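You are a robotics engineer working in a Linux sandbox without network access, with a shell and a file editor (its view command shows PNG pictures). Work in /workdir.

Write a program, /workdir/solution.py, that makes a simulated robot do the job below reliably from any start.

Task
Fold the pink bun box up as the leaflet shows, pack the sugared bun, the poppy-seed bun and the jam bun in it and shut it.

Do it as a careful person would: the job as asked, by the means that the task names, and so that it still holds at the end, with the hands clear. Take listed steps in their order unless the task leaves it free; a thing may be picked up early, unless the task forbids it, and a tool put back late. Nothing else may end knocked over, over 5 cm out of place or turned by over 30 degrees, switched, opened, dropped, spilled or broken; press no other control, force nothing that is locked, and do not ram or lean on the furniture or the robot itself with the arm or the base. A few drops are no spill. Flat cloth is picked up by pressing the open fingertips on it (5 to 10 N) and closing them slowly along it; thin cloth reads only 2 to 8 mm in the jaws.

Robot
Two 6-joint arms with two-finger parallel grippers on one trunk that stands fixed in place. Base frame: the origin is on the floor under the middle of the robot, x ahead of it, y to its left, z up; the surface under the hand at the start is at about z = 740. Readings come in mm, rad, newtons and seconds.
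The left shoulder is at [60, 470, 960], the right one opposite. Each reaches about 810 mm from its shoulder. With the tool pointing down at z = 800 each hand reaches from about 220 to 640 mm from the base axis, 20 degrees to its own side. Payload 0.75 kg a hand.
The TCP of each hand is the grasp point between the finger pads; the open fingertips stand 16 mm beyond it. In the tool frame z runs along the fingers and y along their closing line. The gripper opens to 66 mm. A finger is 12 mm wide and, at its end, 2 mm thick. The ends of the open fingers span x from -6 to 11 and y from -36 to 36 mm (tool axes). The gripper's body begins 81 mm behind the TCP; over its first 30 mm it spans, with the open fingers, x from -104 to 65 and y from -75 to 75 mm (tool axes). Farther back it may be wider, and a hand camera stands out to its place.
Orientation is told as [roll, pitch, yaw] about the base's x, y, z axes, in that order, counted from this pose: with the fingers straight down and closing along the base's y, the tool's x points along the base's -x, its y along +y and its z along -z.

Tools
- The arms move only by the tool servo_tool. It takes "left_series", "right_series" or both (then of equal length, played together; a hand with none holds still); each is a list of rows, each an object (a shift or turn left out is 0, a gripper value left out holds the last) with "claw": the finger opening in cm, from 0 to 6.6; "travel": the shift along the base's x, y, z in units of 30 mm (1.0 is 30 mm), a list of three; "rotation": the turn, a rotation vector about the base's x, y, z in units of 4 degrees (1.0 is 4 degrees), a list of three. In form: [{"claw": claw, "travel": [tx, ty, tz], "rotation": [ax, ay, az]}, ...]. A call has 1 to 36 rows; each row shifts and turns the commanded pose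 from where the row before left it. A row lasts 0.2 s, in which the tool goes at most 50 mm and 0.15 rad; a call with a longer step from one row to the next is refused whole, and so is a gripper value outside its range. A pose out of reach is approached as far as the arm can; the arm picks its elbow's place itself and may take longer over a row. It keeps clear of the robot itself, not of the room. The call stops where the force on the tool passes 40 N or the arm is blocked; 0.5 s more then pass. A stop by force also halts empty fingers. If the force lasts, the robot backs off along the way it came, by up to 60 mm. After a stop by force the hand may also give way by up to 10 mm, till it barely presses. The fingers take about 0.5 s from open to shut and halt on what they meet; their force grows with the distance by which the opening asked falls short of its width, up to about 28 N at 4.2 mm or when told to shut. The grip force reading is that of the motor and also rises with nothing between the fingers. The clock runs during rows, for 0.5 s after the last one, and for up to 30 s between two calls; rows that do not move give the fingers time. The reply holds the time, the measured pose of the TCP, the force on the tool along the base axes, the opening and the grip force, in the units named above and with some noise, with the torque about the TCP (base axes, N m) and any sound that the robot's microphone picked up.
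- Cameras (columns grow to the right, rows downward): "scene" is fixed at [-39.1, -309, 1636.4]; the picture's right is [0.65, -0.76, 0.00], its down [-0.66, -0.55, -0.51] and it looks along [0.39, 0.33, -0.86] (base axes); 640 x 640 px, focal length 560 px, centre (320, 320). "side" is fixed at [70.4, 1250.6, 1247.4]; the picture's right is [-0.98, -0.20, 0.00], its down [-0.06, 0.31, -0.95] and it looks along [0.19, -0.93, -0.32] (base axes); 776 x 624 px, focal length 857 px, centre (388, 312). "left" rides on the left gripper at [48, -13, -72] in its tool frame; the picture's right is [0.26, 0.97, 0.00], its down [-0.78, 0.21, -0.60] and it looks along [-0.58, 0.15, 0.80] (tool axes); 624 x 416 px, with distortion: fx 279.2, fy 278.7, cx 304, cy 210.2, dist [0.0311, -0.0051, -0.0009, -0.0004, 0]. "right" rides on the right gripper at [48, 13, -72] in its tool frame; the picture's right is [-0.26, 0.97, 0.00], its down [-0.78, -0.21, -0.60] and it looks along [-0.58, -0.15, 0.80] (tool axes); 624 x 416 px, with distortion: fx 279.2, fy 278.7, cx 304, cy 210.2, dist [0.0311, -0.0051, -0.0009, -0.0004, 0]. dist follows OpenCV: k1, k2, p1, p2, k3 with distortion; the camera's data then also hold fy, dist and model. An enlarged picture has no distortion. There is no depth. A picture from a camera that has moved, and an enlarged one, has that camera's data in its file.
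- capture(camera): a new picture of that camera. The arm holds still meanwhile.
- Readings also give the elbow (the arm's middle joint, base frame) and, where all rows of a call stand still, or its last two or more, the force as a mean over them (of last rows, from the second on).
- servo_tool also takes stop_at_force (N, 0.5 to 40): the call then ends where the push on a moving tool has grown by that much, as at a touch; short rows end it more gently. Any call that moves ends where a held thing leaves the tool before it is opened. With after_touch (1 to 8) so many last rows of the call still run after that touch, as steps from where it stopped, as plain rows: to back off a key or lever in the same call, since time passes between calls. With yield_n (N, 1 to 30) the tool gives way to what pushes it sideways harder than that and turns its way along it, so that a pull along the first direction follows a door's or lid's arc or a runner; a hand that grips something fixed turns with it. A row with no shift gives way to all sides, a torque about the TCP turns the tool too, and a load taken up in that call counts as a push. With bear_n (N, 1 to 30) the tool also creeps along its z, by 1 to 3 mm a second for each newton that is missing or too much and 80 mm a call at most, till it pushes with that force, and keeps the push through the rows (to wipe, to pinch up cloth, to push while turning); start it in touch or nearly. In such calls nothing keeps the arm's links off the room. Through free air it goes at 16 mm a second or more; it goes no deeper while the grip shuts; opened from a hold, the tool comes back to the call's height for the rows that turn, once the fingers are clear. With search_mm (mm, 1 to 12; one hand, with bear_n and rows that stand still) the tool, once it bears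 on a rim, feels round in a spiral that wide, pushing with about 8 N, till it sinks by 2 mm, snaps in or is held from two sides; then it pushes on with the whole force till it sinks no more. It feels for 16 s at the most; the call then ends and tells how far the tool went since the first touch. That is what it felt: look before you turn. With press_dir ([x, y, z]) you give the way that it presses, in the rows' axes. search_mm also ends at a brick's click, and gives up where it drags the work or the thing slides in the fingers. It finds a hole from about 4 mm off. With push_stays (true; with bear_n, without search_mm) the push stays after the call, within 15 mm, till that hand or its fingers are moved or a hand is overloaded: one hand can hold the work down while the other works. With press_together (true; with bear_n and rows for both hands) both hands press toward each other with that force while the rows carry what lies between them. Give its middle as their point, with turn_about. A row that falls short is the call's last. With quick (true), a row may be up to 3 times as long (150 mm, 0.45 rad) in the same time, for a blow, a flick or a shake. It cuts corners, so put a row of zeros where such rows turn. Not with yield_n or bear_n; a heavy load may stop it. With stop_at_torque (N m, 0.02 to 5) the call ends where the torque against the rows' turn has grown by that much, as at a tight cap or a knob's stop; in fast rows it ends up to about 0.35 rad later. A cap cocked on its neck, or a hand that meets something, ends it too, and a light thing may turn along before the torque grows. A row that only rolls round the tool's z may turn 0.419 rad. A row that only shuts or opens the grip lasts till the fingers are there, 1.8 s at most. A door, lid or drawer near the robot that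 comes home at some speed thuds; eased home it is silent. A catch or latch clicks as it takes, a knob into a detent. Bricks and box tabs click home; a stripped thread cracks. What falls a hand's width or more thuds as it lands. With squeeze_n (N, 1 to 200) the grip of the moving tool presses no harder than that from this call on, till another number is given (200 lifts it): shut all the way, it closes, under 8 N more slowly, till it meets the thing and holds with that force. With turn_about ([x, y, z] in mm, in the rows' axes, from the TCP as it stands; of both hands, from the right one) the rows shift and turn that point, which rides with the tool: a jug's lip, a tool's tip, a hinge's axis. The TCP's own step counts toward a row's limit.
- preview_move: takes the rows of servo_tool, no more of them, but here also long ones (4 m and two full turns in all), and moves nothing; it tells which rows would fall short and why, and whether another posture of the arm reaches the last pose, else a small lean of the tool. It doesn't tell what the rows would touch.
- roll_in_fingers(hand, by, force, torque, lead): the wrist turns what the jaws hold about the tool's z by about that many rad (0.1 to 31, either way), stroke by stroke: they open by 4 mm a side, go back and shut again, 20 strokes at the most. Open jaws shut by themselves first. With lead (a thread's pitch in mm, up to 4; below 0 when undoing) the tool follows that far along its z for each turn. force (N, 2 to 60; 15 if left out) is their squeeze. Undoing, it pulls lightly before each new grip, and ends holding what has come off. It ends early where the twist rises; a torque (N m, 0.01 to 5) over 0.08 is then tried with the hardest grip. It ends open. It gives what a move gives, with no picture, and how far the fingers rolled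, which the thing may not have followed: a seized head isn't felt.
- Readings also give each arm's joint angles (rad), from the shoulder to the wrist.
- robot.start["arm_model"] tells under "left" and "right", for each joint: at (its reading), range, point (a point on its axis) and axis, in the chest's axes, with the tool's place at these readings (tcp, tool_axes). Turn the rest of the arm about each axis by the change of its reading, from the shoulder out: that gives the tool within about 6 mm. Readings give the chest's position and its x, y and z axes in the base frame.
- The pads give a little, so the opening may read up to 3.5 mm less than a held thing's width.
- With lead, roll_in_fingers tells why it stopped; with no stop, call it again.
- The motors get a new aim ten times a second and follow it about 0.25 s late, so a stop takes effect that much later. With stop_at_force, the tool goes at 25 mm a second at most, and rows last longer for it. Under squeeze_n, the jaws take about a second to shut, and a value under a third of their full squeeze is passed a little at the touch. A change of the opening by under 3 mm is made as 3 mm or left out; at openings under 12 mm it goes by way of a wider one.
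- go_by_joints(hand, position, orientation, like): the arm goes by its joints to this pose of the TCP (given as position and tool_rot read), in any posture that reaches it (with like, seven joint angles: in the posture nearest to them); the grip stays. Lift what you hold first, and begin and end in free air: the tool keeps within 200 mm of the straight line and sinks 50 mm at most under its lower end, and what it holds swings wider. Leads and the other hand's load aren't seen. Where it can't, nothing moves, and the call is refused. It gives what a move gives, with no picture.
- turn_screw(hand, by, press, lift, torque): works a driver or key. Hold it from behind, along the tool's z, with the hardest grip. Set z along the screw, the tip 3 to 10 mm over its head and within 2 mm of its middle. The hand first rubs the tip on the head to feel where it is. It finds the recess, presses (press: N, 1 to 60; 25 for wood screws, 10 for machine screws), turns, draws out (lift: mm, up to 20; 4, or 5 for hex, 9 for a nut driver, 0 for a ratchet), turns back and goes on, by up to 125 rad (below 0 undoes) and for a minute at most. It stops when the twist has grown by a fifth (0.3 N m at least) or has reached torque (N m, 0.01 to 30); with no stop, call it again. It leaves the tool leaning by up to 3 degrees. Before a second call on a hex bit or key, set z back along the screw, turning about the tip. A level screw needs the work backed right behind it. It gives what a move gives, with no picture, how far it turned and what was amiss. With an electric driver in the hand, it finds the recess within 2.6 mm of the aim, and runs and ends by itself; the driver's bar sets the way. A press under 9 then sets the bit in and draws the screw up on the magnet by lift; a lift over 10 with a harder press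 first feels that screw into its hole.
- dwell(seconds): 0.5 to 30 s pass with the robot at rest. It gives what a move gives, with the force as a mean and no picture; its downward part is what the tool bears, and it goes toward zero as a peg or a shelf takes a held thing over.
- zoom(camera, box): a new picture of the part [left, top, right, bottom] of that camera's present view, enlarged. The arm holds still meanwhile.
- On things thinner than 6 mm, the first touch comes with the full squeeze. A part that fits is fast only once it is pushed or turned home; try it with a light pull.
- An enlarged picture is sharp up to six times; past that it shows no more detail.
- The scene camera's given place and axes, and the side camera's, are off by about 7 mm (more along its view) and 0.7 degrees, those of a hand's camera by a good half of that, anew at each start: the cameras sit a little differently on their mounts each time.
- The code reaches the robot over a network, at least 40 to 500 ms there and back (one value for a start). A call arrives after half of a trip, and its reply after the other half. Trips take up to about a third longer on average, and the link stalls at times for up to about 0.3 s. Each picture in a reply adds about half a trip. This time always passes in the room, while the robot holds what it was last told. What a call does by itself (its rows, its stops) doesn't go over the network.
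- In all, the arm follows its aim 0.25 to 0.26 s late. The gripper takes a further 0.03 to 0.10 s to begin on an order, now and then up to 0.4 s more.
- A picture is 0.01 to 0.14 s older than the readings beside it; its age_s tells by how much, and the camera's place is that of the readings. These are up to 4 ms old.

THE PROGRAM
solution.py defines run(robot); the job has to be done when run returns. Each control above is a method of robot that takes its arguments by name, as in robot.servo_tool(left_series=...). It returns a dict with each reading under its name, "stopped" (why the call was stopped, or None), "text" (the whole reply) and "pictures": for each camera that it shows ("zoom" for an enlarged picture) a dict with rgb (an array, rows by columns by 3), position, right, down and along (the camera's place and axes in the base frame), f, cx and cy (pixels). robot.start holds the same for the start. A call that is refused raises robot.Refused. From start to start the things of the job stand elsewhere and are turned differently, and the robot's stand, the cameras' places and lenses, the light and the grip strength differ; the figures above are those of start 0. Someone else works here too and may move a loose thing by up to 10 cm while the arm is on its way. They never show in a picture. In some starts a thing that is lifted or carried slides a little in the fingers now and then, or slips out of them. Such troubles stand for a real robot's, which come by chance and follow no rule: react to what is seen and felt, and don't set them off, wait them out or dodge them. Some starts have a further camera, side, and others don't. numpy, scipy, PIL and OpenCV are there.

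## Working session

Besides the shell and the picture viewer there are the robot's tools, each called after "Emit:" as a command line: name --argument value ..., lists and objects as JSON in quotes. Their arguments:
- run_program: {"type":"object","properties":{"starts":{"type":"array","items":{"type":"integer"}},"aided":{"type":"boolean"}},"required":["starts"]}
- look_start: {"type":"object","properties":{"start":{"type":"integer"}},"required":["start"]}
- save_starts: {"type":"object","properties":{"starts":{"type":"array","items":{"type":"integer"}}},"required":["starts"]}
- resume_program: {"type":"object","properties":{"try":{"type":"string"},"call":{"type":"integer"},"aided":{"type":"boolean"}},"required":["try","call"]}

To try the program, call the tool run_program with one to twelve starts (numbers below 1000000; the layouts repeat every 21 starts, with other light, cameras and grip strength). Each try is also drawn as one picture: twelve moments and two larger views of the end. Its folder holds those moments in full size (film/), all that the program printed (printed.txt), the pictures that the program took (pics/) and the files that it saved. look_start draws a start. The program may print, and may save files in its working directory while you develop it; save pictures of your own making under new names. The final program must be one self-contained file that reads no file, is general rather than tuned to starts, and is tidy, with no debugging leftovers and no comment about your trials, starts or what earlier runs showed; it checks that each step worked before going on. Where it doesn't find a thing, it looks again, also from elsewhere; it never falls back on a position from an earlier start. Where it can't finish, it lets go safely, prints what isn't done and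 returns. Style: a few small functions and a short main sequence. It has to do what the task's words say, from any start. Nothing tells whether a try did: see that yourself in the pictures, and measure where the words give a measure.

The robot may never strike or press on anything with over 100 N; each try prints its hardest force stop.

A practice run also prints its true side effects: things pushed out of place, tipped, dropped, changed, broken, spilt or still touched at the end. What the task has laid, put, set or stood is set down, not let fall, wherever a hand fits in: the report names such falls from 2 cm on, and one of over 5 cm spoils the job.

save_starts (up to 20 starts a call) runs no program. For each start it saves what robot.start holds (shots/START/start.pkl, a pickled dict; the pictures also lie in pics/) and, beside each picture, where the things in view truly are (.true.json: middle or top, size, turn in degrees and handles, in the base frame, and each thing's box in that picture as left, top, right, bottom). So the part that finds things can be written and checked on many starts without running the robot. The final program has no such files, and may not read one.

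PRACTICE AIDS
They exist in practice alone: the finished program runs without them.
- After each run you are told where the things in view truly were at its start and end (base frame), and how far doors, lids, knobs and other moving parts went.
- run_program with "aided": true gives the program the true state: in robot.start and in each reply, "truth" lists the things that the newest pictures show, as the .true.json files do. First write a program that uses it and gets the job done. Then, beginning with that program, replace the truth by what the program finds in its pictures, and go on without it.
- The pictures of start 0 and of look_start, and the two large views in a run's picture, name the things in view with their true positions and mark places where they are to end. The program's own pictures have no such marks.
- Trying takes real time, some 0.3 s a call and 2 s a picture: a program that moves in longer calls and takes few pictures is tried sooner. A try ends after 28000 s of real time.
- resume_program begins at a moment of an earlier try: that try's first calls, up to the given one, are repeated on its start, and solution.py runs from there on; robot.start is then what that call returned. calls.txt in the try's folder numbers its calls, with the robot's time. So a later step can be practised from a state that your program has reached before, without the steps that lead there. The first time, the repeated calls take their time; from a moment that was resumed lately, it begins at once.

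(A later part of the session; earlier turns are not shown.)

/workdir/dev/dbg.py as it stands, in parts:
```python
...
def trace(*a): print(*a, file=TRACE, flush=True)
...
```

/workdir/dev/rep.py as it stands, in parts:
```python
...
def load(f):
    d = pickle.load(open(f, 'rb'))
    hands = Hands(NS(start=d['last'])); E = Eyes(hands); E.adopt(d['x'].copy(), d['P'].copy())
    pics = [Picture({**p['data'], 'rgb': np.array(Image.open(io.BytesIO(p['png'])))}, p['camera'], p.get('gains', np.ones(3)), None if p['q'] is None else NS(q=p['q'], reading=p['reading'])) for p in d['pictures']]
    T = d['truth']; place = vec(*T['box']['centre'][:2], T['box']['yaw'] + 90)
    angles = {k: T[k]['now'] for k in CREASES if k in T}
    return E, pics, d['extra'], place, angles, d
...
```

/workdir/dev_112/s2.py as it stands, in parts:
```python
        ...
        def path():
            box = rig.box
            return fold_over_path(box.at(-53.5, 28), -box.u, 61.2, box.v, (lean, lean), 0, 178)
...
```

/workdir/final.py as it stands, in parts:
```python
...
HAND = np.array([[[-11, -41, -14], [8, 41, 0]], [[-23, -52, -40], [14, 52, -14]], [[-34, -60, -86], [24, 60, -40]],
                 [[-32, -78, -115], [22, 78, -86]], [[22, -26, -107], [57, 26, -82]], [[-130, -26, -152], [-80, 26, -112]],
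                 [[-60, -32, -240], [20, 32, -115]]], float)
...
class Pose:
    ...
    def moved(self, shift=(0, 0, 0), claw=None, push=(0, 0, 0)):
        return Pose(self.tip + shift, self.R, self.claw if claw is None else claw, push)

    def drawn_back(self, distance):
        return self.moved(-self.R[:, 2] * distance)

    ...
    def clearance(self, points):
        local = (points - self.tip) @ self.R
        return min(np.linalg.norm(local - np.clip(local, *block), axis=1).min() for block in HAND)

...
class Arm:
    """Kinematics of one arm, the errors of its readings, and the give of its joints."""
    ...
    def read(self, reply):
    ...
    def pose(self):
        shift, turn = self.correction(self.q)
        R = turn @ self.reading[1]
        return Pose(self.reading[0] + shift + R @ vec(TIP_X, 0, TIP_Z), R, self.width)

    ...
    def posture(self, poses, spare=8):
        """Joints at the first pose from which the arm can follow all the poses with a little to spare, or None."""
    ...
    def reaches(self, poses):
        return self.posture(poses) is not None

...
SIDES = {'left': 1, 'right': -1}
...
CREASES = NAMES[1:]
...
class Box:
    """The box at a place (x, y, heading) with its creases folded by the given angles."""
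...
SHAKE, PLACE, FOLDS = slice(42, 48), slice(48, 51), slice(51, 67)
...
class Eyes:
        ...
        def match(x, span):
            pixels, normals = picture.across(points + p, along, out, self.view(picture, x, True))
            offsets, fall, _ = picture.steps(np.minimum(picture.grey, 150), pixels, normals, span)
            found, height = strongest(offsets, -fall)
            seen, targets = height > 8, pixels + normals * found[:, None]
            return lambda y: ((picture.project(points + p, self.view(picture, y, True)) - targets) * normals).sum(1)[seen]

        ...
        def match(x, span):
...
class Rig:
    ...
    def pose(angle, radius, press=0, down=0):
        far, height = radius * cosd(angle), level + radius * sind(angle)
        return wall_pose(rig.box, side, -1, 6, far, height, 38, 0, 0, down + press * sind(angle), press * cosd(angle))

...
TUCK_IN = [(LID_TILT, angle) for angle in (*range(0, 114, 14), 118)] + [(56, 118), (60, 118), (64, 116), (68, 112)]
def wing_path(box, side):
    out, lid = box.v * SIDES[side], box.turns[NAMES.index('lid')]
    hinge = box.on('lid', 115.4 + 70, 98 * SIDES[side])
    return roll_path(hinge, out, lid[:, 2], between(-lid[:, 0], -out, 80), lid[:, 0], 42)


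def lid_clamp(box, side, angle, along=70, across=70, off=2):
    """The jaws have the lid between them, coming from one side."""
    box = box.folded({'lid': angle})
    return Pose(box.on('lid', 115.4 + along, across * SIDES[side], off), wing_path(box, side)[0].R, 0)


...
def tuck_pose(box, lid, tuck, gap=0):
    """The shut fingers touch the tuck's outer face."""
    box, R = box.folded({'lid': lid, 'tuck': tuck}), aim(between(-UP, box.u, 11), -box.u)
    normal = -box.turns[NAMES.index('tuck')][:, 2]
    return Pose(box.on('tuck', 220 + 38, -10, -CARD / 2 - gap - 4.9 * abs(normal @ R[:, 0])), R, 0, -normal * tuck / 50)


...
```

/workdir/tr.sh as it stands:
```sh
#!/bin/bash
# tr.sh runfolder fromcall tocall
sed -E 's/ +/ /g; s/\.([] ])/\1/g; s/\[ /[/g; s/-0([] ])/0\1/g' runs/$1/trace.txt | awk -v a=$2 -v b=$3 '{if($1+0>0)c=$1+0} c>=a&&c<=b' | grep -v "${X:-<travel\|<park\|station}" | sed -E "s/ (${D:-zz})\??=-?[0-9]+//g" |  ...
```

```bash
cd /workdir; X=zzz D='lbe|lfe|lo|lt|li|rbe|rfe|ro|rt|ri' W=230 ./tr.sh 115_start257 795 880; ls runs/115_start257 runs/115_start257/film; echo; X=zzz D='lbe|lfe|lo|lt|li|rbe|rfe|ro|rt|ri' W=230 ./tr.sh 115_start47 890 925
```

```text
 798 settle<travel<travel l tip[55 166 170] off[-1 -2 0] F[-1 1 1] w50.2 | [338 58 741] -1 t0 front=90 back=89
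 799 settle<travel<travel l tip[56 167 169] off[0 0 0] F[0 0 0] w50.2 | [338 58 741] -1 t0 front=90 back=89
 800 look<locate<approach<fold_wings left True 83 / 115 s3 err[2 0 0] lt+4
 801 settle<fold_wings<shut_lid l tip[55 86 154] off[-1 2 -1] F[-2 1 0] w39.9 | [338 58 741] -1 t0 front=90 back=89
 802 settle<fold_wings<shut_lid l tip[56 85 155] off[0 1 0] F[-1 0 0] w39.9 | [338 58 741] -1 t0 front=90 back=89
 803 settle<fold_wings<shut_lid l tip[57 84 156] off[0 0 1] F[1 1 0] w39.9 | [338 58 741] -1 t0 front=90 back=89
 804 settle<fold_wings<shut_lid l tip[55 84 155] off[-1 0 0] F[-1 -1 -1] w39.9 | [338 58 741] -1 t0 front=90 back=89
 805 grip<clamp<fold_wings<shut_lid l tip[56 84 155] off[0 0 0] F[1 0 0] w1.0 | [338 58 741] -1 t0 front=90 back=90
 806 fold_wings<shut_lid l tip[67 84 154] off[1 0 0] F[2 -1 5] w1.0 | [338 57 742] -1 t1 front=90 back=90 lid=-5
 809 settle<travel<travel r tip[97 -164 136] off[-2 3 1] F[-2 -1 1] w2.0 | [338 57 742] -1 t1 front?=90 back?=89 lid=-5
 810 settle<travel<travel r tip[98 -165 136] off[-1 2 0] F[0 0 -2] w2.0 | [338 57 742] -1 t1 front?=90 back?=89 lid=-5
 811 settle<travel<travel r tip[97 -166 139] off[-2 1 3] F[-2 -1 0] w2.0 | [338 57 742] -1 t1 front?=90 back?=89 lid=-5
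 812 settle<travel<travel r tip[100 -166 136] off[1 0 0] F[2 1 -2] w2.0 | [338 57 742] -1 t1 front?=90 back?=89 lid=-5
 813 settle<travel<travel r tip[98 -167 136] off[-1 0 0] F[-1 0 0] w2.0 | [338 57 742] -1 t1 front?=90 back?=89 lid=-5
 814 look<look<roll_wing<take_right_wing right True 46 / 50 s2 err[3 1 0] lt+4
 815 settle<roll_wing<take_right_wing r tip[97 -121 129] off[-2 1 1] F[-4 -1 0] w2.0 | [338 57 742] -1 t1 front?=90 back?=89 lid=-5
 816 settle<roll_wing<take_right_wing r tip[100 -121 128] off[1 1 1] F[2 1 -2] w2.0 | [338 57 742] -1 t1 front?=90 back?=89 lid=-5
 817 settle<roll_wing<take_right_wing r tip[100 -121 129] off[1 1 1] F[3 2 0] w2.0 | [338 57 742] -1 t1 front?=90 back?=89 lid=-5
 818 settle<roll_wing<take_right_wing r tip[97 -123 126] off[-1 -1 -2] F[3 2 -2] w2.0 | [338 57 742] -1 t1 front?=90 back?=89 lid=-5
 819 settle<roll_wing<take_right_wing r tip[98 -122 127] off[-1 0 -1] F[4 2 -2] w2.0 | [338 57 742] -1 t1 front?=90 back?=89 lid=-5
 820 roll_wing<take_right_wing<fold_wings r tip[63 -72 131] off[1 -2 -1] F[0 0 0] w8.6 | [339 57 743] 0 t2 front?=90 back=89 lid=-4 rw=167
 821 grip<clamp<take_right_wing<fold_wings r tip[63 -72 131] off[1 -2 -1] F[0 0 0] w5.0 | [338 57 742] -1 t1 front?=90 back=89 lid=-5 rw=172
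 822 take_right_wing<fold_wings<shut_lid r tip[62 -72 131] off[1 -2 -1] F[0 1 4] w5.0 | [339 57 742] -1 t1 front?=90 back=89 lid=-5 rw=172
 823 let_go<fold_wings<shut_lid l tip[66 84 154] off[1 0 0] F[0 1 0] w1.0 | [339 57 742] -1 t1 front?=90 back=89 lid=-5 rw=172
 824 grip<let_go<fold_wings<shut_lid l tip[66 84 154] off[1 0 0] F[-1 0 0] w40.3 | [339 57 742] -1 t1 front?=90 back=89 lid=-5 rw=172
 825 let_go<fold_wings<shut_lid l tip[68 169 169] off[1 1 0] F[1 0 0] w40.3 | [339 57 742] -1 t1 front?=90 back=89 lid=-5 rw=172
 826 settle<fold_wings<shut_lid l tip[99 166 135] off[-1 0 0] F[-2 0 1] w1.3 | [339 57 742] -1 t1 front?=90 back=89 lid=-5 rw=172
 827 look<look<roll_wing<fold_wings left True 35 / 54 s3 err[2 1 0] lt+4
 828 settle<roll_wing<fold_wings l tip[97 120 129] off[-1 -2 1] F[0 0 -1] w1.3 | [339 57 742] -1 t1 front?=90 back=89 lid=-5 rw=172
 829 settle<roll_wing<fold_wings l tip[99 123 128] off[0 0 0] F[-1 0 -1] w1.3 | [339 58 742] -1 t1 front?=90 back=89 lid=-5 rw=172
 830 roll_wing<fold_wings<shut_lid l tip[64 72 131] off[2 2 -1] F[0 1 -1] w8.2 | [340 58 742] -2 t1 front?=90 back?=89 lid=-5 lw=167 rw=172
 832 fold_wings<shut_lid l tip[37 160 130] off[0 1 -2] F[-2 1 -2] w65.7 | [340 58 742] -2 t1 front?=90 back?=89 lid=-5 lw=97 rw=172
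 SEARCH<check 834 1s [343 55 -1] err[3 -3 1] lw-6 lt+4
 834 look<check<fold_wings<shut_lid left True 82 / 108 s0 err[3 -2 0] lw-5 lt+4
 834 look<check<fold_wings<shut_lid scene True 148 / 159 s1 err[3 -2 0] lw-5 lt+4
 835 rise<station<lead_tuck_in l tip[33 162 250] off[0 0 -2] F[-1 0 0] w65.7 | [340 58 742] -2 t1 front=90 back=89 lid=-5 lw=97 rw=172
 837 lead_tuck_in<shut_lid r tip[1 -72 106] off[2 -2 1] F[0 0 0] w4.6 | [348 56 742] -4 t0 front=90 back=91 lid=48 lw=96 rw=172
 838 rise<travel<travel l tip[-82 342 281] off[1 0 1] F[1 -2 0] w65.7 | [347 56 741] -4 t0 front=90 back=91 lid=48 lw=96 rw=172
 840 settle<travel<travel l tip[-39 -9 195] off[-1 1 0] F[-1 2 -1] w0.0 | [347 55 741] -4 t0 front=90 back=91 lid=48 lw=96 rw=172
 841 settle<travel<travel l tip[-38 -11 196] off[0 -1 1] F[-2 4 -1] w0.0 | [347 55 741] -4 t0 front=90 back=91 lid=48 lw=96 rw=172
 842 settle<travel<travel l tip[-38 -11 196] off[0 -1 0] F[-1 2 0] w0.0 | [347 55 741] -4 t0 front=90 back=91 lid=48 lw=96 rw=172
 843 settle<travel<travel l tip[-37 -10 196] off[1 0 0] F[0 0 0] w0.0 | [347 55 741] -4 t0 front=90 back=91 lid=48 lw=96 rw=172
 844 settle<travel<travel l tip[-38 -11 195] off[0 -1 -1] F[0 0 -1] w0.0 | [347 55 741] -4 t0 front=90 back=91 lid=48 lw=96 rw=172
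 845 look<locate<approach<lead_tuck_in left True 57 / 59 s1 err[2 0 0] lw-5
 846 lead_tuck_in<shut_lid l tip[-56 -12 152] off[2 -2 -1] F[-1 2 -1] w0.0 r tip[-3 -71 103] off[1 -1 -1] F[1 -1 0] w4.6 | [350 56 741] -6 t0 front=90 back=91 lid=51 tuck=5 lw=96 rw=172
 847 lead_tuck_in<shut_lid l tip[-63 -11 143] off[1 -1 -2] F[0 0 1] w0.0 r tip[-5 -70 103] off[-1 0 -1] F[0 2 0] w4.6 | [350 56 742] -6 t1 front=90 back=91 lid=52 tuck=16 lw=96 rw=172
 848 lead_tuck_in<shut_lid l tip[-65 -11 136] off[3 -1 1] F[1 0 1] w0.0 r tip[-5 -70 102] off[-1 0 -2] F[0 1 0] w4.6 | [351 56 742] -6 t1 front=90 back=91 lid=52 tuck=24 lw=96 rw=172
 849 lead_tuck_in<shut_lid l tip[-66 -10 126] off[2 0 1] F[0 2 0] w0.0 r tip[-5 -70 103] off[-1 0 -1] F[0 3 1] w4.6 | [351 56 742] -6 t1 front=90 back=91 lid=52 tuck=38 lw=96 rw=172
 850 lead_tuck_in<shut_lid l tip[-65 -11 116] off[1 -1 1] F[2 -4 3] w0.0 r tip[-5 -71 102] off[-1 -1 -2] F[2 0 -1] w4.6 | [350 55 742] -6 t1 front=90 back=91 lid=53 tuck=51 lw=96 rw=172
 851 lead_tuck_in<shut_lid l tip[-62 -10 110] off[1 0 2] F[-1 2 2] w0.0 r tip[-5 -71 103] off[-1 -1 0] F[1 1 0] w4.6 | [350 55 742] -6 t1 front=90 back=91 lid=53 tuck=64 lw=96 rw=172
 852 lead_tuck_in<shut_lid l tip[-56 -11 103] off[3 -1 2] F[-1 1 4] w0.0 r tip[-4 -71 102] off[1 -1 -1] F[3 1 0] w4.6 | [352 55 742] -6 t0 front=90 back=91 lid=53 tuck=78 lw=96 rw=172
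 853 lead_tuck_in<shut_lid l tip[-52 -11 97] off[1 -1 1] F[-3 2 2] w0.0 r tip[-4 -71 101] off[0 -1 -2] F[0 -1 0] w4.6 | [352 55 741] -7 t0 front=90 back=91 lid=53 tuck=92 lw=96 rw=172
 854 lead_tuck_in<shut_lid l tip[-44 -11 92] off[2 -1 1] F[-2 1 2] w0.0 r tip[-3 -71 103] off[1 -1 -1] F[2 -1 1] w4.6 | [356 55 741] -10 t0 front=90 back=91 lid=51 tuck=102 lw=96 rw=172
 855 lead_tuck_in<shut_lid l tip[-41 -12 91] off[1 -2 1] F[-1 -2 0] w0.0 r tip[-4 -70 104] off[1 0 0] F[2 0 1] w4.6 | [358 55 742] -11 t1 front=90 back=91 lid=51 tuck=107 lw=96 rw=172
 856 lead_tuck_in<shut_lid l tip[-42 -10 83] off[1 0 0] F[-3 2 0] w0.0 r tip[-7 -70 100] off[0 0 0] F[1 -2 0] w4.6 | [359 54 742] -12 t1 front=90 back=91 lid=55 tuck=107 lw=96 rw=172
 857 lead_tuck_in<shut_lid l tip[-43 -9 77] off[2 1 1] F[-3 1 0] w0.0 r tip[-8 -70 98] off[1 0 2] F[2 -1 1] w4.6 | [360 54 742] -12 t1 front=90 back=91 lid=57 tuck=107 lw=96 rw=172
 858 lead_tuck_in<shut_lid l tip[-45 -9 69] off[2 1 0] F[-2 0 -1] w0.0 r tip[-9 -70 98] off[2 0 8] F[2 -1 3] w5.0 | [362 54 743] -13 t2 front=90 back=91 lid=57 tuck=106 lw=96 rw=172
 859 lead_tuck_in<shut_lid l tip[-48 -9 64] off[2 1 1] F[-3 1 -1] w0.0 r tip[-9 -70 98] off[4 0 12] F[2 -1 5] w5.6 | [362 53 743] -13 t3 front=88 back=91 lid=58 tuck=104 lw=96 rw=172
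 860 lead_tuck_in<shut_lid l tip[-11 -1 142] off[0 -1 0] F[1 -1 0] w0.0 r tip[-7 -70 97] off[6 0 10] F[0 -1 4] w5.9 | [362 54 743] -13 t2 front=84 back=90 lid=59 tuck=99 lw=96 rw=172
 861 look<locate<lead_tuck_in<shut_lid left True 46 / 76 s11 err[-1 -3 2] front+8 lid+5 tuck+6 lw-5
 862 lead_tuck_in<shut_lid l tip[-19 -2 112] off[7 -2 11] F[1 1 8] w0.0 | [361 53 742] -14 t1 front=84 back=87 lid=64 tuck=94 lw=96 rw=172
 863 grip<lead_tuck_in<shut_lid r tip[-10 -70 93] off[7 0 7] F[1 0 2] w11.9 | [361 53 741] -14 t0 front=84 back=88 lid=62 tuck=95 lw=96 rw=162
 864 lead_tuck_in<shut_lid r tip[-19 -159 95] off[0 0 3] F[0 1 -2] w11.6 | [356 48 741] -15 t0 front=85 back=88 lid=62 tuck=96 lw=96 rw=103
 865 press_lid<shut_lid l tip[-18 -6 110] off[13 -6 19] F[3 -1 14] w0.0 | [356 48 741] -15 t0 front=84 back=84 lid=68 tuck=89 lw=96 rw=103
 TROUBLE 865 press_lid<shut_lid the lid does not go down | [356 48 741] -15 t0 front=84 back=84 lid=68 tuck=89 lw=96 rw=103
 TEXT 1770.2 left hand out of reach, approached as far as the arm can: row 1 (row 1: the arm can't take that pose from this posture; short by 0.0 mm and 0.052 rad)
 868 grip<let_go<park<withdraw l tip[-17 -6 111] off[0 0 0] F[0 0 0] w34.0 | [356 54 741] -17 t0 front=89 back=91 lid=58 tuck=61 lw=96 rw=103
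 869 let_go<park<withdraw l tip[-50 1 177] off[-12 4 -21] F[3 -2 0] w34.0 | [340 57 741] -20 t0 front=89 back?=91 lid=39 tuck=61 lw=96 rw=103
 870 rise<station<park l tip[-51 1 177] off[-13 3 -21] F[1 -1 0] w66.0 | [340 57 741] -20 t0 front=89 back?=91 lid=39 tuck=61 lw=96 rw=103
 872 rise<station<park l tip[-157 324 281] off[1 0 1] F[2 2 1] w66.0 | [340 57 741] -20 t0 front=89 back=91 lid=39 tuck=61 lw?=96 rw=103
 874 let_go<park<withdraw r tip[-22 -250 99] off[1 0 -1] F[1 2 -3] w11.6 | [340 57 741] -20 t0 front=89 back=91 lid=39 tuck=61 lw?=96 rw=103
 875 rise<station<park r tip[-24 -250 135] off[-2 0 -1] F[0 1 -2] w66.0 | [340 57 741] -20 t0 front=89 back=91 lid=39 tuck=61 lw?=96 rw=103
 877 rise<station<park r tip[1 -461 281] off[0 -1 1] F[0 -1 1] w66.0 | [340 57 741] -20 t0 front?=89 back?=91 lid?=39 tuck?=61 lw?=96 rw=103
runs/115_start257:
calls.txt
ck_0.pkl
ck_1.pkl
ck_10.pkl
ck_11.pkl
ck_12.pkl
ck_13.pkl
ck_2.pkl
ck_3.pkl
ck_4.pkl
ck_5.pkl
ck_6.pkl
ck_7.pkl
ck_8.pkl
ck_9.pkl
d01_review.pkl
d02_review.pkl
d03_review.pkl
d04_review.pkl
film
film.png
log.txt
margins.txt
pics
printed.txt
solution.py
trace.txt
v01_trouble.png
v02_trouble.png
v03_trouble.png

runs/115_start257/film:
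00_0s.png
01_76s.png
02_167s.png
03_330s.png
04_600s.png
05_765s.png
06_979s.png
07_1244s.png
08_1637s.png
09_1822s.png
10_1858s.png
11_1918s.png

 890 settle<travel<travel l tip[-38 -10 197] off[1 0 2] F[0 0 1] w0.0 | [349 59 743] -3 t1 front=90 back=91 lid=49 lw=96 rw=172
 891 settle<travel<travel l tip[-38 -10 195] off[1 0 0] F[-1 0 -1] w0.0 | [349 59 743] -3 t1 front=90 back=91 lid=49 lw=96 rw=172
 892 look<locate<approach<lead_tuck_in left True 59 / 61 s1 err[-1 -1 1] 
 893 lead_tuck_in<shut_lid l tip[-56 -9 153] off[2 1 0] F[0 0 0] w0.0 r tip[-2 -70 103] off[2 0 0] F[-1 0 0] w4.6 | [351 58 741] -3 t0 front=90 back=91 lid=51 tuck=4 lw=96 rw=172
 894 lead_tuck_in<shut_lid l tip[-60 -9 146] off[4 1 1] F[3 -4 2] w0.0 r tip[-3 -70 103] off[1 0 -1] F[-2 -2 -1] w4.6 | [350 58 741] -4 t0 front=90 back=91 lid=52 tuck=12 lw=96 rw=172
 895 lead_tuck_in<shut_lid l tip[-64 -9 136] off[3 1 1] F[1 -2 2] w0.0 r tip[-4 -70 103] off[0 0 0] F[-1 -1 0] w4.6 | [350 58 741] -3 t0 front=90 back=91 lid=52 tuck=26 lw=96 rw=172
 896 lead_tuck_in<shut_lid l tip[-66 -9 127] off[2 1 2] F[0 2 1] w0.0 r tip[-4 -70 104] off[0 0 0] F[-2 1 0] w4.6 | [350 58 742] -3 t1 front=90 back=91 lid=51 tuck=38 lw=96 rw=172
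 897 lead_tuck_in<shut_lid l tip[-65 -10 118] off[2 0 2] F[1 -2 4] w0.0 r tip[-4 -70 103] off[0 0 0] F[-1 -3 0] w4.6 | [350 58 742] -3 t1 front=90 back=91 lid=52 tuck=52 lw=96 rw=172
 898 lead_tuck_in<shut_lid l tip[-63 -9 111] off[1 1 3] F[-2 3 2] w0.0 r tip[-5 -70 103] off[-1 0 0] F[0 -1 0] w4.6 | [349 58 741] -3 t0 front=90 back=91 lid=52 tuck=64 lw=96 rw=172
 899 lead_tuck_in<shut_lid l tip[-56 -10 104] off[3 0 2] F[-1 2 1] w0.0 r tip[-3 -71 103] off[1 -1 0] F[2 -1 0] w4.6 | [351 57 741] -4 t0 front=90 back=91 lid=52 tuck=80 lw=96 rw=172
 900 lead_tuck_in<shut_lid l tip[-51 -11 97] off[2 -1 1] F[-1 0 1] w0.0 r tip[-2 -71 103] off[2 -1 0] F[1 -1 0] w4.6 | [352 57 741] -4 t0 front=90 back=91 lid=51 tuck=94 lw=96 rw=172
 901 lead_tuck_in<shut_lid l tip[-46 -10 92] off[0 0 1] F[-3 1 0] w0.0 r tip[-3 -70 104] off[1 0 0] F[2 -1 0] w4.6 | [351 58 741] -4 t0 front=90 back=91 lid=51 tuck=106 lw=96 rw=172
 902 lead_tuck_in<shut_lid l tip[-42 -9 90] off[0 1 1] F[-4 2 0] w0.0 r tip[-3 -70 104] off[1 0 0] F[2 -1 0] w4.6 | [351 58 741] -5 t0 front=90 back=91 lid=51 tuck=112 lw=96 rw=172
 903 lead_tuck_in<shut_lid l tip[-42 -8 83] off[2 2 0] F[-4 2 0] w0.0 r tip[-4 -70 103] off[3 0 3] F[2 0 1] w4.6 | [355 58 743] -5 t1 front=90 back=91 lid=53 tuck=113 lw=96 rw=172
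 904 lead_tuck_in<shut_lid l tip[-43 -8 76] off[2 2 0] F[-3 4 0] w0.0 r tip[-7 -70 97] off[2 0 2] F[4 2 0] w4.6 | [354 58 742] -5 t1 front=90 back=91 lid=58 tuck=113 lw=96 rw=172
 905 lead_tuck_in<shut_lid l tip[-44 -7 69] off[3 3 0] F[-4 4 0] w0.0 r tip[-9 -71 93] off[2 -1 2] F[2 -1 0] w4.6 | [354 57 742] -5 t1 front=90 back=91 lid=62 tuck=113 lw=96 rw=172
 906 lead_tuck_in<shut_lid l tip[-46 -8 63] off[4 2 0] F[-2 -1 0] w0.0 r tip[-12 -71 87] off[1 -1 1] F[1 -2 0] w4.6 | [352 57 741] -5 t0 front=90 back=91 lid=66 tuck=111 lw=96 rw=172
 907 lead_tuck_in<shut_lid l tip[-11 1 142] off[0 1 0] F[0 1 -1] w0.0 r tip[-12 -69 87] off[1 1 0] F[0 1 -1] w4.6 | [352 58 741] -5 t0 front=89 back=91 lid=67 tuck=105 lw=96 rw=172
 908 look<locate<lead_tuck_in<shut_lid left True 79 / 80 s0 err[1 0 1] 
 909 lead_tuck_in<shut_lid l tip[-26 0 99] off[4 0 3] F[2 0 1] w0.0 | [352 58 741] -5 t0 front=89 back=91 lid=67 tuck=104 lw=96 rw=172
 910 grip<lead_tuck_in<shut_lid r tip[-14 -70 88] off[1 1 1] F[0 1 -2] w12.5 | [352 58 741] -5 t0 front=89 back=91 lid=67 tuck=104 lw=96 rw=168
 911 lead_tuck_in<shut_lid r tip[-24 -157 96] off[1 3 3] F[-1 -1 -1] w12.5 | [352 58 741] -5 t0 front=89 back=91 lid=68 tuck=104 lw=96 rw=103
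 912 press_lid<shut_lid l tip[-31 1 90] off[1 1 1] F[0 1 0] w0.0 | [350 59 741] -5 t0 front=89 back=91 lid=73 tuck=102 lw=96 rw=103
 913 press_lid<shut_lid l tip[-33 2 80] off[1 2 -1] F[0 2 -1] w0.0 | [350 59 741] -5 t0 front=89 back=91 lid=79 tuck=99 lw=96 rw=103
 914 press_lid<shut_lid l tip[-34 2 71] off[1 2 -1] F[-1 0 0] w0.0 | [350 59 741] -5 t0 front=89 back=91 lid=85 tuck=94 lw=96 rw=103
 915 press_lid<shut_lid l tip[-35 3 61] off[0 3 -2] F[-1 1 0] w0.0 | [349 60 741] -5 t0 front=89 back=91 lid=91 tuck=89 lw=96 rw=103
 916 press_lid<shut_lid l tip[-35 2 61] off[0 2 -1] F[0 0 4] w0.0 | [349 59 741] -5 t0 front=89 back=91 lid=91 tuck=89 lw=96 rw=103
 917 press_lid<shut_lid l tip[-35 3 61] off[0 3 -1] F[-2 3 6] w0.0 | [349 59 741] -5 t0 front=89 back=91 lid=91 tuck=88 lw=96 rw=103
 919 press_lid<shut_lid l tip[-36 -1 152] off[2 -1 0] F[3 -4 -1] w66.1 | [349 59 741] -5 t0 front=89 back=91 lid=91 tuck=88 lw=96 rw=103
 SEARCH<check 922 1s [351 59 -5] err[2 0 0] lw-4 rw-11
 922 look<check<press_lid<shut_lid left True 91 / 91 s0 err[2 0 0] lw-4 rw-11
 922 look<check<press_lid<shut_lid scene True 158 / 160 s0 err[2 0 0] lw-4 rw-11
 923 rise<station<park l tip[-35 0 151] off[0 1 -1] F[1 0 0] w66.1 | [349 59 741] -5 t0 front=89 back=91 lid=91 tuck=88 lw=96 rw=103
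 925 rise<station<park l tip[-109 333 280] off[-1 0 0] F[-2 0 -2] w66.1 | [349 59 741] -5 t0 front=89 back=91 lid=91 tuck=88 lw=96 rw=103
```

```bash
cd /workdir; cat > dev/tuckstat.py <<'E'
import glob,re,sys,numpy as np
rows=[]
for f in sorted(glob.glob('/workdir/runs/*/trace.txt'),key=lambda f:int(f.split('/')[3].split('_')[0])):
    n=int(f.split('/')[3].split('_')[0])
    if n<int(sys.argv[1]): continue
    L=[l for l in open(f) if 'lead_tuck_in<shut_lid l tip' in l and ' r tip' in l and '|' in l and 'lid=' in l]
    if len(L)<15: continue
    L=L[:15]
    def g(l):
        t=l.split('|')[1]; m=re.match(r' \[(.*?)\] (-?\d+) t(\d+)',t); d=dict(re.findall(r'(\w+)\??=(-?\d+)',t))
        return [float(x) for x in m.group(1).split()],int(m.group(2)),int(m.group(3)),{k:int(v) for k,v in d.items()}
    G=[g(l) for l in L]
    rows.append((f.split('/')[3],G[0][1],G[13][1]-G[0][1],G[13][0][0]-G[0][0][0],max(x[3].get('tuck',0) for x in G),G[13][3].get('lid'),G[14][3].get('front'),max(x[2] for x in G)))
print(len(rows))
A=np.array([r[1:] for r in rows],float)
for i,k in enumerate(['yaw0','dyaw','dx','maxtuck','lid','front','tilt']): print(k,np.percentile(A[:,i],[0,2,10,25,50,75,90,100]))
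for r in sorted(rows,key=lambda r:r[2])[:16]: print(*r)
E
python3 dev/tuckstat.py 85; grep -n "def clamp" -A6 dev/rig.py | head -3; cat dev/core.py
```

```text
104
yaw0 [-8. -7. -6. -5. -3. -2. -1. 20.]
dyaw [-8. -7. -5. -3. -2. -1. -1.  0.]
dx [ 0.   1.   1.3  3.   4.   6.   8.7 27. ]
maxtuck [ 41. 112. 113. 114. 114. 115. 117. 123.]
lid [58. 65. 66. 66. 66. 67. 67. 72.]
front [84. 89. 89. 89. 89. 89. 90. 90.]
tilt [ 0.  0.  1.  1.  1.  1.  2. 11.]
102_start185 8 -8 17.0 114 66 89 6
112_start252 -2 -8 10.0 114 67 90 1
109_start232 -4 -7 7.0 113 67 89 1
109_start243 -6 -7 9.0 114 67 89 1
115_start332 -6 -7 8.0 114 66 89 1
115_start257 -6 -7 12.0 107 58 84 3
088_start2 -5 -6 8.0 114 66 89 1
102_start192 2 -6 10.0 114 67 89 1
102_start184 2 -6 11.0 116 66 90 1
112_start211 -5 -6 8.0 115 66 89 2
098_start178 -7 -5 6.0 112 66 89 1
102_start183 0 -5 9.0 114 66 89 1
110_start223 -6 -5 8.0 114 66 89 3
110_start224 -4 -5 6.0 118 66 90 1
110_start250 -5 -5 4.0 113 68 89 2
093_start129 -3 -4 7.0 115 66 89 2
116:    def clamp(self, name, thickness):
117-        """Shut the fingers, and feel that they have card of the right thickness between them."""
118-        self.hands.grip(name, 0)
import gc
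from functools import partial
from itertools import product

import cv2
import numpy as np
from scipy.ndimage import map_coordinates
from scipy.optimize import differential_evolution
from scipy.spatial.transform import Rotation

# Lengths are in mm, forces in N; angles are in degrees except for joints and rotation vectors.

TABLE, OVERHEAD = 740.0, 1020.0
UP = np.array([0.0, 0.0, 1.0])
DOWNWARD = np.diag([-1.0, 1.0, -1.0])


class Trouble(Exception):
    """A step cannot be done or did not work."""


def vec(*values):
    return np.array(values, float)


def unit(v):
    return v / (np.linalg.norm(v, axis=-1, keepdims=True) + 1e-12)


def rotation(v):
    return cv2.Rodrigues(np.asarray(v, float))[0]


def rotvec(R):
    return Rotation.from_matrix(R).as_rotvec()


def about(axis, degrees):
    return rotation(axis * np.radians(degrees))


def sind(degrees):
    return np.sin(np.radians(degrees))


def cosd(degrees):
    return np.cos(np.radians(degrees))


def between(a, b, degrees):
    """The direction that lies so many degrees from a toward b, the two being square to each other."""
    return a * cosd(degrees) + b * sind(degrees)


def aim(fingers, bulk):
    """The tool's axes for fingers that point one way, with the hand's bulky side toward another."""
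    z = unit(fingers)
    x = unit(z * (bulk @ z) - bulk)
    return np.array([x, np.cross(z, x), z]).T


# ---------------------------------------------------------------- arms

LINKS = np.array([[0, 0, 0], [59.55, 0, 299.7], [0, 0, 200], [0, 0, 100], [0, 0, 104.7], [0, 0, 95]])
JOINT_LOW = vec(-3.0, -1.78, 0.1, -3.0, -1.8, -3.0)
JOINT_HIGH = vec(3.0, 1.2, 3.05, 3.0, 2.15, 3.0)
RELAXED = vec(0, 0, 1.5, 0, 1.5, 0)
STIFFNESS = vec(65, 280, 250, 50, 75, 25)
TIP_X, TIP_Z = 3.8, 15.0
CLAW_STEP = 3.3
# The hand as blocks (low and high corner) in the tool's axes, from the point between the fingertips.
HAND = np.array([[[-11, -41, -14], [8, 41, 0]], [[-23, -52, -40], [14, 52, -14]], [[-34, -60, -86], [24, 60, -40]],
                 [[-32, -78, -115], [22, 78, -86]], [[22, -26, -107], [57, 26, -82]], [[-130, -26, -152], [-80, 26, -112]],
                 [[-60, -32, -240], [20, 32, -115]]], float)
HAND_CORNERS = np.array([corner for block in HAND for corner in product(*block.T)])
STAND_FRONT, STAND_TOP = 156, 884


class Pose:
    """Where the point between the fingertips is to be, with the opening and the push to exert."""

    def __init__(self, tip, R, claw=None, push=(0, 0, 0)):
        self.tip, self.R, self.claw, self.push = np.array(tip, float), R, claw, np.array(push, float)

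    def moved(self, shift=(0, 0, 0), claw=None, push=(0, 0, 0)):
        return Pose(self.tip + shift, self.R, self.claw if claw is None else claw, push)

    def drawn_back(self, distance):
        return self.moved(-self.R[:, 2] * distance)

    def toward(self, other, part):
        R = rotation(rotvec(other.R @ self.R.T) * part) @ self.R
        claw = None if None in (self.claw, other.claw) else self.claw + (other.claw - self.claw) * part
        return Pose(self.tip + (other.tip - self.tip) * part, R, claw, self.push + (other.push - self.push) * part)

    def angle_to(self, other):
        return np.degrees(np.linalg.norm(rotvec(other.R @ self.R.T)))

    def clearance(self, points):
        local = (points - self.tip) @ self.R
        return min(np.linalg.norm(local - np.clip(local, *block), axis=1).min() for block in HAND)

    def meets_stand(self, room=0):
        x, _, z = (self.tip + HAND_CORNERS @ self.R.T).T
        return ((x < STAND_FRONT + room) & (z < STAND_TOP + room)).any()


class Arm:
    """Kinematics of one arm, the errors of its readings, and the give of its joints."""

    def __init__(self, name, reply):
        self.name, self.side = name, 1 if name == 'left' else -1
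        self.shoulder = vec(60, 470 * self.side, 960.2)
        self.axes = np.array([[0, 0, -1], [0, 1, 0], [0, 1, 0], [0, 0, -1], [0, 1, 0], [0, 0, -1]], float)
        self.axes[:, 2] *= self.side
        self.error = np.zeros((3, 6))
        self.bias = np.zeros(6)
        self.read(reply)
        self.aim = self.forward(self.q + self.sag(self.q))[:2]
        self.goal = self.pose()

    def read(self, reply):
        R = Rotation.from_euler('xyz', reply[self.name + '_tool_rot']).as_matrix() @ DOWNWARD
        self.reading = np.array(reply[self.name + '_position']), R
        joints = np.delete(reply[self.name + '_joint angles'], 2)
        p, Q, J = self.forward(joints)[:3]
        miss = np.r_[(self.reading[0] - p) / 1000, rotvec(R @ Q.T) * 0.1]
        J = J * vec(1, 1, 1, 0.1, 0.1, 0.1)[:, None]
        self.q = joints + np.linalg.solve(J.T @ J + 0.01 * np.eye(6), J.T @ miss)
        self.width = reply[self.name + '_width']
        self.force = np.array(reply.get(self.name + '_mean force', reply[self.name + '_wrist_force']))

    def forward(self, q):
        p, R, points, axes = self.shoulder, np.eye(3), [], []
        for axis, angle, link in zip(self.axes, q, LINKS):
            points.append(p)
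            axes.append(R @ axis)
            R = R @ rotation(axis * angle)
            p = p + R @ link
        points, axes = np.array(points), np.array(axes)
        return p, R, np.vstack([np.cross(axes, p - points).T / 1000, axes.T]), points

    def inverse(self, p, R, near):
        wrist = p - R[:, 2] * (LINKS[4, 2] + LINKS[5, 2]) - self.shoulder
        far, upper, fore = np.linalg.norm(wrist), np.linalg.norm(LINKS[1]), LINKS[2, 2] + LINKS[3, 2]
        if not 100 < far < upper + fore - 1:
            raise Trouble(f'a pose is out of the {self.name} arm\'s reach')
        heading, slope = np.arctan2(wrist[1], wrist[0]), np.arctan2(np.hypot(*wrist[:2]), wrist[2])
        lift = slope - np.arccos((upper ** 2 + far ** 2 - fore ** 2) / (2 * upper * far))
        lift -= np.arctan2(LINKS[1, 0], LINKS[1, 2])
        dip = slope + np.arccos((fore ** 2 + far ** 2 - upper ** 2) / (2 * fore * far))
        M = (rotation([0, 0, heading]) @ rotation([0, dip, 0])).T @ R
        a, b, c = np.arctan2(M[1, 2], M[0, 2]), np.arccos(np.clip(M[2, 2], -1, 1)), np.arctan2(M[2, 1], -M[2, 0])
        options = np.array([[heading, lift, dip - lift, a, b, c], [heading, lift, dip - lift, a + np.pi, -b, c + np.pi]])
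        options[:, [0, 3, 5]] *= -self.side
        options = near + (options - near + np.pi) % (2 * np.pi) - np.pi
        return options[np.argmin(np.abs(options - near).sum(1))]

    def weight(self, q):
        """Torque of the links' weight about each joint, in N m."""
        p, R, J, points = self.forward(q)
        centres = [(points[1] + points[2]) / 2, (points[2] + points[4]) / 2, points[4] * 0.45 + p * 0.55 - R[:, 0] * 12]
        torque = np.zeros(6)
        for centre, newtons, last in zip(centres, (7.8, 7.8, 8.8), (2, 3, 6)):
            torque[:last] += (np.cross(centre - points, -UP) * J[3:].T).sum(1)[:last] * newtons / 1000
        return torque

    def sag(self, q):
        return self.bias - self.weight(q) * vec(0, 2.1, 3.0, 8, 10, 0) / 1000

    def friction(self, q):
        return (vec(3.5, 3.5, 3.5, 3, 2.5, 5) + np.abs(self.weight(q)) * vec(0, 1.25, 1.6, 0, 0, 0)) / 1000

    def correction(self, q, error=None):
        """Shift and turn from the tool's pose as read to its true one."""
        error = self.error if error is None else error
        p, _, J, _ = self.forward(q)
        twist = J @ error[0] + np.r_[error[1, 3:] + np.cross(error[1, :3], p - self.shoulder) / 1000, error[1, :3]]
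        return twist[:3], rotation(twist[3:] / 1000)

    def pose(self):
        shift, turn = self.correction(self.q)
        R = turn @ self.reading[1]
        return Pose(self.reading[0] + shift + R @ vec(TIP_X, 0, TIP_Z), R, self.width)

    def lag(self):
        return np.linalg.norm(self.pose().tip - self.goal.tip)

    def joints_for(self, pose, near):
        tcp = pose.tip - pose.R @ vec(TIP_X, 0, TIP_Z)
        q = near
        for _ in range(2):
            shift, turn = self.correction(q)
            q = self.inverse(tcp - shift, turn.T @ pose.R, near)
        if (q < JOINT_LOW).any() or (q > JOINT_HIGH).any():
            raise Trouble(f'a pose is beyond the {self.name} arm\'s joints')
        return q

    def posture(self, poses, spare=8):
        """Joints at the first pose from which the arm can follow all the poses with a little to spare, or None."""
        if any(pose.meets_stand() for pose in poses):
            return None
        poses = [pose.moved(unit(pose.tip - self.shoulder) * spare) for pose in poses]
        for flipped in (False, True):
            try:
                q = self.inverse(poses[0].tip, poses[0].R, RELAXED)
                if flipped:
                    q = (q * vec(1, 1, 1, 1, -1, 1) + vec(1, 1, 1, 2, 1, 2) * np.pi) % (2 * np.pi) - np.pi
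                first = q = self.joints_for(poses[0], q)
                for before, pose in zip(poses, poses[1:]):
                    for part in np.linspace(0, 1, 3 + int(before.angle_to(pose) / 12))[1:]:
                        q = self.joints_for(before.toward(pose, part), q)
                return first
            except Trouble:
                continue
        return None

    def reaches(self, poses):
        return self.posture(poses) is not None

    def rows(self, poses):
        """Servo rows through the poses, led ahead by what friction, weight and the push take away."""
        rows, q, lead = [], self.q, np.zeros(6)
        for pose in poses + [poses[-1], None]:
            if pose is None:
                pose, lead = poses[-1], lead * 0
            ahead = self.joints_for(pose, q)
            lead = np.where(np.abs(ahead - q) > 4e-4, np.sign(ahead - q), lead)
            q = ahead
            load = self.forward(q)[2][:3].T @ pose.push / STIFFNESS
            p, R = self.forward(q + lead * self.friction(q) + self.sag(q) + load)[:2]
            rows.append((p, R))
        claws = [poses[-1].claw] * 3
        for pose in poses[-2::-1]:
            near_start = abs(pose.claw - self.goal.claw) < CLAW_STEP
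            claws.append(claws[-1] if abs(pose.claw - claws[-1]) < CLAW_STEP else self.goal.claw if near_start else pose.claw)
        self.goal, self.goal_q = poses[-1], q
        return [(*row, claw) for row, claw in zip(rows, claws[::-1])]


class Hands:
    """Moves both arms along paths of poses."""

    def __init__(self, robot):
        self.robot = robot
        self.arms = {name: Arm(name, robot.start) for name in ('left', 'right')}
        self.clicked = False

    def take(self, reply):
        for arm in self.arms.values():
            arm.read(reply)
        self.clicked |= 'click' in reply['text'].lower()
        return reply

    def swing(self, arm, q):
        """Go by the joints, which also makes the commanded pose known."""
        p, R = arm.forward(q + arm.sag(q))[:2]
        angles = Rotation.from_matrix(R @ DOWNWARD).as_euler('xyz')
        self.take(self.robot.go_by_joints(hand=arm.name, position=p.tolist(), orientation=angles.tolist(),
                                          like=np.insert(q, 2, 0).tolist()))
        arm.aim, arm.goal = (p, R), arm.pose().moved(claw=arm.goal.claw)

    def place(self, name, pose, near=RELAXED):
        """Swing to a pose. A swing that is refused as too wide is made in halves, if it passes high over the table."""
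        arm = self.arms[name]
        q = arm.joints_for(pose, near)
        halfway = (arm.q + q) / 2
        try:
            self.swing(arm, q)
        except self.robot.Refused:
            if arm.forward(halfway)[0][2] < OVERHEAD:
                raise
            self.swing(arm, halfway)
            self.swing(arm, q)
        arm.goal = pose.moved(claw=arm.goal.claw)

    def sample(self, paths, step, turn):
        """Cut paths with equally many poses into steps that both hands take together."""
        last = {name: self.arms[name].goal for name in paths}
        steps = {name: [] for name in paths}
        for i in range(max(map(len, paths.values()))):
            ahead = {name: path[min(i, len(path) - 1)] for name, path in paths.items()}
            count = 1
            for name, pose in ahead.items():
                pose = ahead[name] = pose.moved(claw=last[name].claw if pose.claw is None else None, push=pose.push)
                count = max(count, np.linalg.norm(pose.tip - last[name].tip) / step, pose.angle_to(last[name]) / turn,
                            abs(pose.claw - last[name].claw) / 22, np.linalg.norm(pose.push - last[name].push) / 5)
            count = int(np.ceil(count - 1e-6))
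            for name, pose in ahead.items():
                steps[name] += [last[name].toward(pose, (k + 1) / count) for k in range(count)]
            last = ahead
        return steps

    def move(self, paths, step=25, turn=6, may_stop=False, **options):
        """Follow the paths, given by hand as a pose or a list of poses."""
        paths = {name: path if isinstance(path, list) else [path] for name, path in paths.items()}
        aims = {name: self.arms[name].rows(poses) for name, poses in self.sample(paths, step, turn).items()}
        series = {name: [] for name in aims}
        for row in zip(*aims.values()):
            shifts = [(p - self.arms[name].aim[0], rotvec(R @ self.arms[name].aim[1].T))
                      for name, (p, R, _) in zip(aims, row)]
            parts = int(max(max(np.linalg.norm(d) / 49, np.linalg.norm(w) / 0.147) for d, w in shifts)) + 1
            for name, (p, R, claw), (d, w) in zip(aims, row, shifts):
                series[name] += [{'travel': (d / 30 / parts).tolist(), 'rotation': (np.degrees(w) / 4 / parts).tolist(),
                                  'claw': float(np.clip(claw / 10, 0, 6.6))}] * parts
                self.arms[name].aim = p, R
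        for i in range(0, len(next(iter(series.values()))), 36):
            stopped = self.play({name: rows[i:i + 36] for name, rows in series.items()}, **options)
            if stopped and may_stop:
                return
            if stopped:
                raise Trouble(stopped)

    def play(self, series, **options):
        """Send rows to the arms. Gives the reason if they were not played out."""
        reply = self.take(self.robot.servo_tool(**{name + '_series': rows for name, rows in series.items()}, **options))
        stopped = reply['stopped'] or ('an arm cannot go where it has to' if 'out of reach' in reply['text'] else None)
        for arm in self.arms.values() if stopped else ():
            arm.aim, arm.goal = arm.forward(arm.q + arm.sag(arm.q))[:2], arm.pose().moved(claw=arm.goal.claw)
        return stopped

    def grip(self, name, claw, squeeze=200):
        self.arms[name].goal.claw = claw
        self.play({name: [{'claw': claw / 10}]}, squeeze_n=squeeze)

    def wait(self, seconds):
        self.take(self.robot.dwell(seconds=seconds))

    def settle(self, paths, within=1.0, **options):
        """Move through free air, then creep up on the last poses until the readings agree."""
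        self.move(paths, **options)
        for _ in range(4):
            off = {name: self.arms[name].goal for name in paths if self.arms[name].lag() > within}
            if not off:
                break
            for name in off:
                arm = self.arms[name]
                arm.bias += np.clip(arm.goal_q - arm.q, -0.01, 0.01) * 0.35
            self.move(off)
```

View /workdir/runs/115_start257/v01_trouble.png

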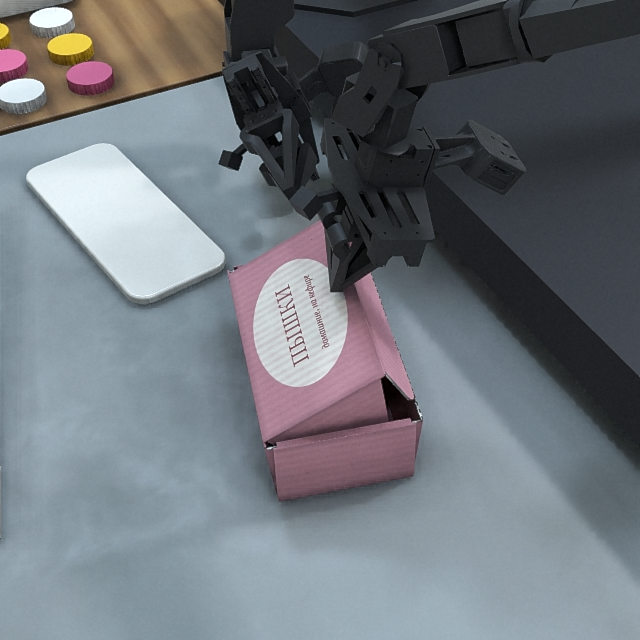

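```bash
cd /workdir; sed -n 1,60p dev/ops.py; cat > /tmp/t.py <<'E'
import pickle,numpy as np
exec(open('/workdir/final.py').read())
st=pickle.load(open('/workdir/runs/115_start257/ck_13.pkl','rb'))
arms={n:Arm(n,st['last']) for n in SIDES}
for n,a in arms.items(): a.error=st['arms'][n]['error']
ang=dict(zip(CREASES,st['eyes']['x'][FOLDS]))
box=Box((345,58,-3),ang)
def cloud(p):
    P=np.vstack([np.array(list(product(*[np.linspace(a,b,5) for a,b in blk.T]))) for blk in HAND]); return p.tip+P@p.R.T
for v in (-10,-25,-40,-55):
    out=[]
    for lid,tuck in TUCK_IN:
        l=tuck_pose(box,lid,tuck); l=l.moved(box.v*(v+10)); r=lid_clamp(box,'right',lid)
        out.append(round(l.clearance(cloud(r))))
    print(v,out,arms['left'].reaches([tuck_pose(box,*row).moved(box.v*(v+10)) for row in TUCK_IN]))
for lid in (0,25,39,50,58):
  for x in (330,340,350,360):
    s=''
    for yaw in range(-30,31,3):
        b=Box((x,57,yaw),{**ang,'lid':lid}); path=wing_path(b,'right'); pose=path[0].drawn_back(45)
        way=[pose.drawn_back(20),pose,*path,*[lid_clamp(b,'right',a) for a in (0,30,60)]]
        s+='#' if arms['right'].posture(way,0) is not None else '.'
    print(lid,x,s)
E
python3 /tmp/t.py
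```

```text
# ---------------------------------------------------------------- folding

# For each flap that lies on the table: where its edge is taken, which way the hand's bulk faces, how far it is rocked.
EDGES = {'left back ear': ((79, 151.8), vec(1, 0, 0), 38), 'right back ear': ((79, -151.8), vec(1, 0, 0), 38),
         'right inner': ((-28, -232.8), vec(1, 0, 0), 35), 'front': ((-114.7, 22), vec(0, 1, 0), 28),
         'left inner': ((-6, 231), vec(-1, 0, 0), 30)}


def pinch_path(box, crease, tilt):
    """One pad finds a flat flap's edge while the other fingertip presses on the card; then the hand rocks back."""
    edge, bulk, top = EDGES[crease]
    out, bulk = box.R @ PANELS[crease][2], box.R @ bulk

    def tilted(angle):
        return between(out, UP, angle) * 33, aim(between(-UP, out, angle), bulk)

    def finding(angle, gap, height=0, down=0, inward=0):
        half, R = tilted(angle)
        return Pose(box.at(*edge, height) + out * gap - half, R, 66, -UP * down - out * inward)

    def rocking(angle):
        half, R = tilted(angle)
        return Pose(box.at(*edge, CARD) - out * 67 + half, R, 52, -UP * 22)

    return ([finding(-4, 4, 12), finding(-4, 4, 5), finding(-4, 3, 0, 3), finding(-4, -1, 0, 3, 2),
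             finding(tilt, -1, 0, 3, 1), finding(tilt, -1, 0, 22)],
            [rocking(angle) for angle in np.arange(tilt + 0.5, 3, 0.5)], [rocking(angle) for angle in np.linspace(6, top, 5)])


def raised(box, crease):
    return box.angles[crease] > 0.3 * EDGES[crease][2] - 2


def pinch_up(rig, crease):
    """Raise a flap's edge off the table, unless it stands off it already."""
    arm, top = rig.arms['left'], EDGES[crease][2]
    for tilt in (-1.2, -0.6, -1.8, -1.2):
        if raised(rig.box, crease):
            return
        rig.approach('left', pinch_path(rig.box, crease, tilt)[0][0], 25)
        find, lift, rock = pinch_path(rig.box, crease, tilt)
        rig.hands.settle({'left': find[1]})
        rig.move({'left': find[2:]}, step=2)
        rig.hands.grip('left', 52, 6)
        rig.move({'left': lift}, may_stop=True)
        held = arm.width > 56
        if held:
            rig.move({'left': rock}, turn=4, may_stop=True, squeeze_n=12)
            rig.hands.wait(2)
        rig.move({'left': arm.goal.moved(push=-UP * 5)}, may_stop=True)
        rig.hands.grip('left', 66)
        rig.move({'left': [arm.goal.moved(UP * 8 + rig.box.R @ PANELS[crease][2] * 8), find[0].moved(UP * 40)]})
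        rig.eyes.expect(crease, held * (top * 0.55 - 4), 6)
        rig.eyes.loosen(4, 2)
        rig.locate('left')
    if not raised(rig.box, crease):
        raise Trouble(f'the {crease} does not come up')

-10 [52, 51, 49, 44, 39, 34, 28, 23, 18, 15, 14, 13, 13, 13] True
-25 [43, 44, 41, 37, 30, 24, 19, 14, 9, 7, 6, 6, 6, 7] True
-40 [36, 35, 33, 28, 23, 19, 12, 5, 0, 0, 0, 0, 0, 0] True
-55 [30, 27, 25, 24, 16, 9, 7, 4, 0, 0, 0, 0, 0, 0] True
0 330 ......##############.
0 340 .....###############.
0 350 .....##############..
0 360 ....###############..
25 330 ......###############
25 340 .....################
25 350 .....################
25 360 ....#################
39 330 ......###############
39 340 .....################
39 350 .....################
39 360 ....#################
50 330 ......###############
50 340 ......###############
50 350 .....################
50 360 .....################
58 330 .......##############
58 340 ......###############
58 350 ......###############
58 360 .....################
```

```bash
cd /workdir; cat > /tmp/l.py <<'E'
import glob,re,numpy as np
out=[]
for f in glob.glob('/workdir/runs/*/trace.txt'):
    if int(f.split('/')[3].split('_')[0])<85: continue
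    L=[l for l in open(f) if 'lead_tuck_in<shut_lid l tip' in l and ' r tip' in l][:14]
    if len(L)<14: continue
    o=np.array([[np.linalg.norm([float(x) for x in m.split()]) for m in re.findall(r'off\[(.*?)\]',l)] for l in L])
    out.append((o[:,0].max().round(1),o[:,1].max().round(1),o[-1,1].round(1),f.split('/')[3]))
A=np.array([o[:3] for o in out]); print(np.percentile(A,[50,75,90,95,98,100],axis=0).T)
for i in range(3): print(sorted(out,key=lambda o:-o[i])[:6])
E
python3 /tmp/l.py
```

```text
[[ 5.3    5.9    6.5    6.8    7.3   35.8  ]
 [ 3.6    4.2    4.6    5.085  6.14  22.8  ]
 [ 2.4    3.3    4.05   4.6    5.094 21.8  ]]
[(np.float64(35.8), np.float64(22.8), np.float64(21.8), '102_start186'), (np.float64(9.6), np.float64(6.2), np.float64(4.6), '102_start185'), (np.float64(7.3), np.float64(3.3), np.float64(2.4), '110_start250'), (np.float64(7.3), np.float64(5.2), np.float64(3.6), '102_start188'), (np.float64(6.8), np.float64(3.2), np.float64(3.2), '115_start325'), (np.float64(6.8), np.float64(3.6), np.float64(2.0), '102_start187')]
[(np.float64(35.8), np.float64(22.8), np.float64(21.8), '102_start186'), (np.float64(3.7), np.float64(12.6), np.float64(12.6), '115_start257'), (np.float64(9.6), np.float64(6.2), np.float64(4.6), '102_start185'), (np.float64(7.3), np.float64(5.2), np.float64(3.6), '102_start188'), (np.float64(6.4), np.float64(5.1), np.float64(3.0), '092_start110'), (np.float64(5.1), np.float64(5.1), np.float64(5.1), '112_start244')]
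[(np.float64(35.8), np.float64(22.8), np.float64(21.8), '102_start186'), (np.float64(3.7), np.float64(12.6), np.float64(12.6), '115_start257'), (np.float64(5.1), np.float64(5.1), np.float64(5.1), '112_start244'), (np.float64(6.5), np.float64(5.0), np.float64(5.0), '109_start237'), (np.float64(5.7), np.float64(4.9), np.float64(4.9), '107_start214'), (np.float64(5.4), np.float64(4.6), np.float64(4.6), '110_start231')]
```

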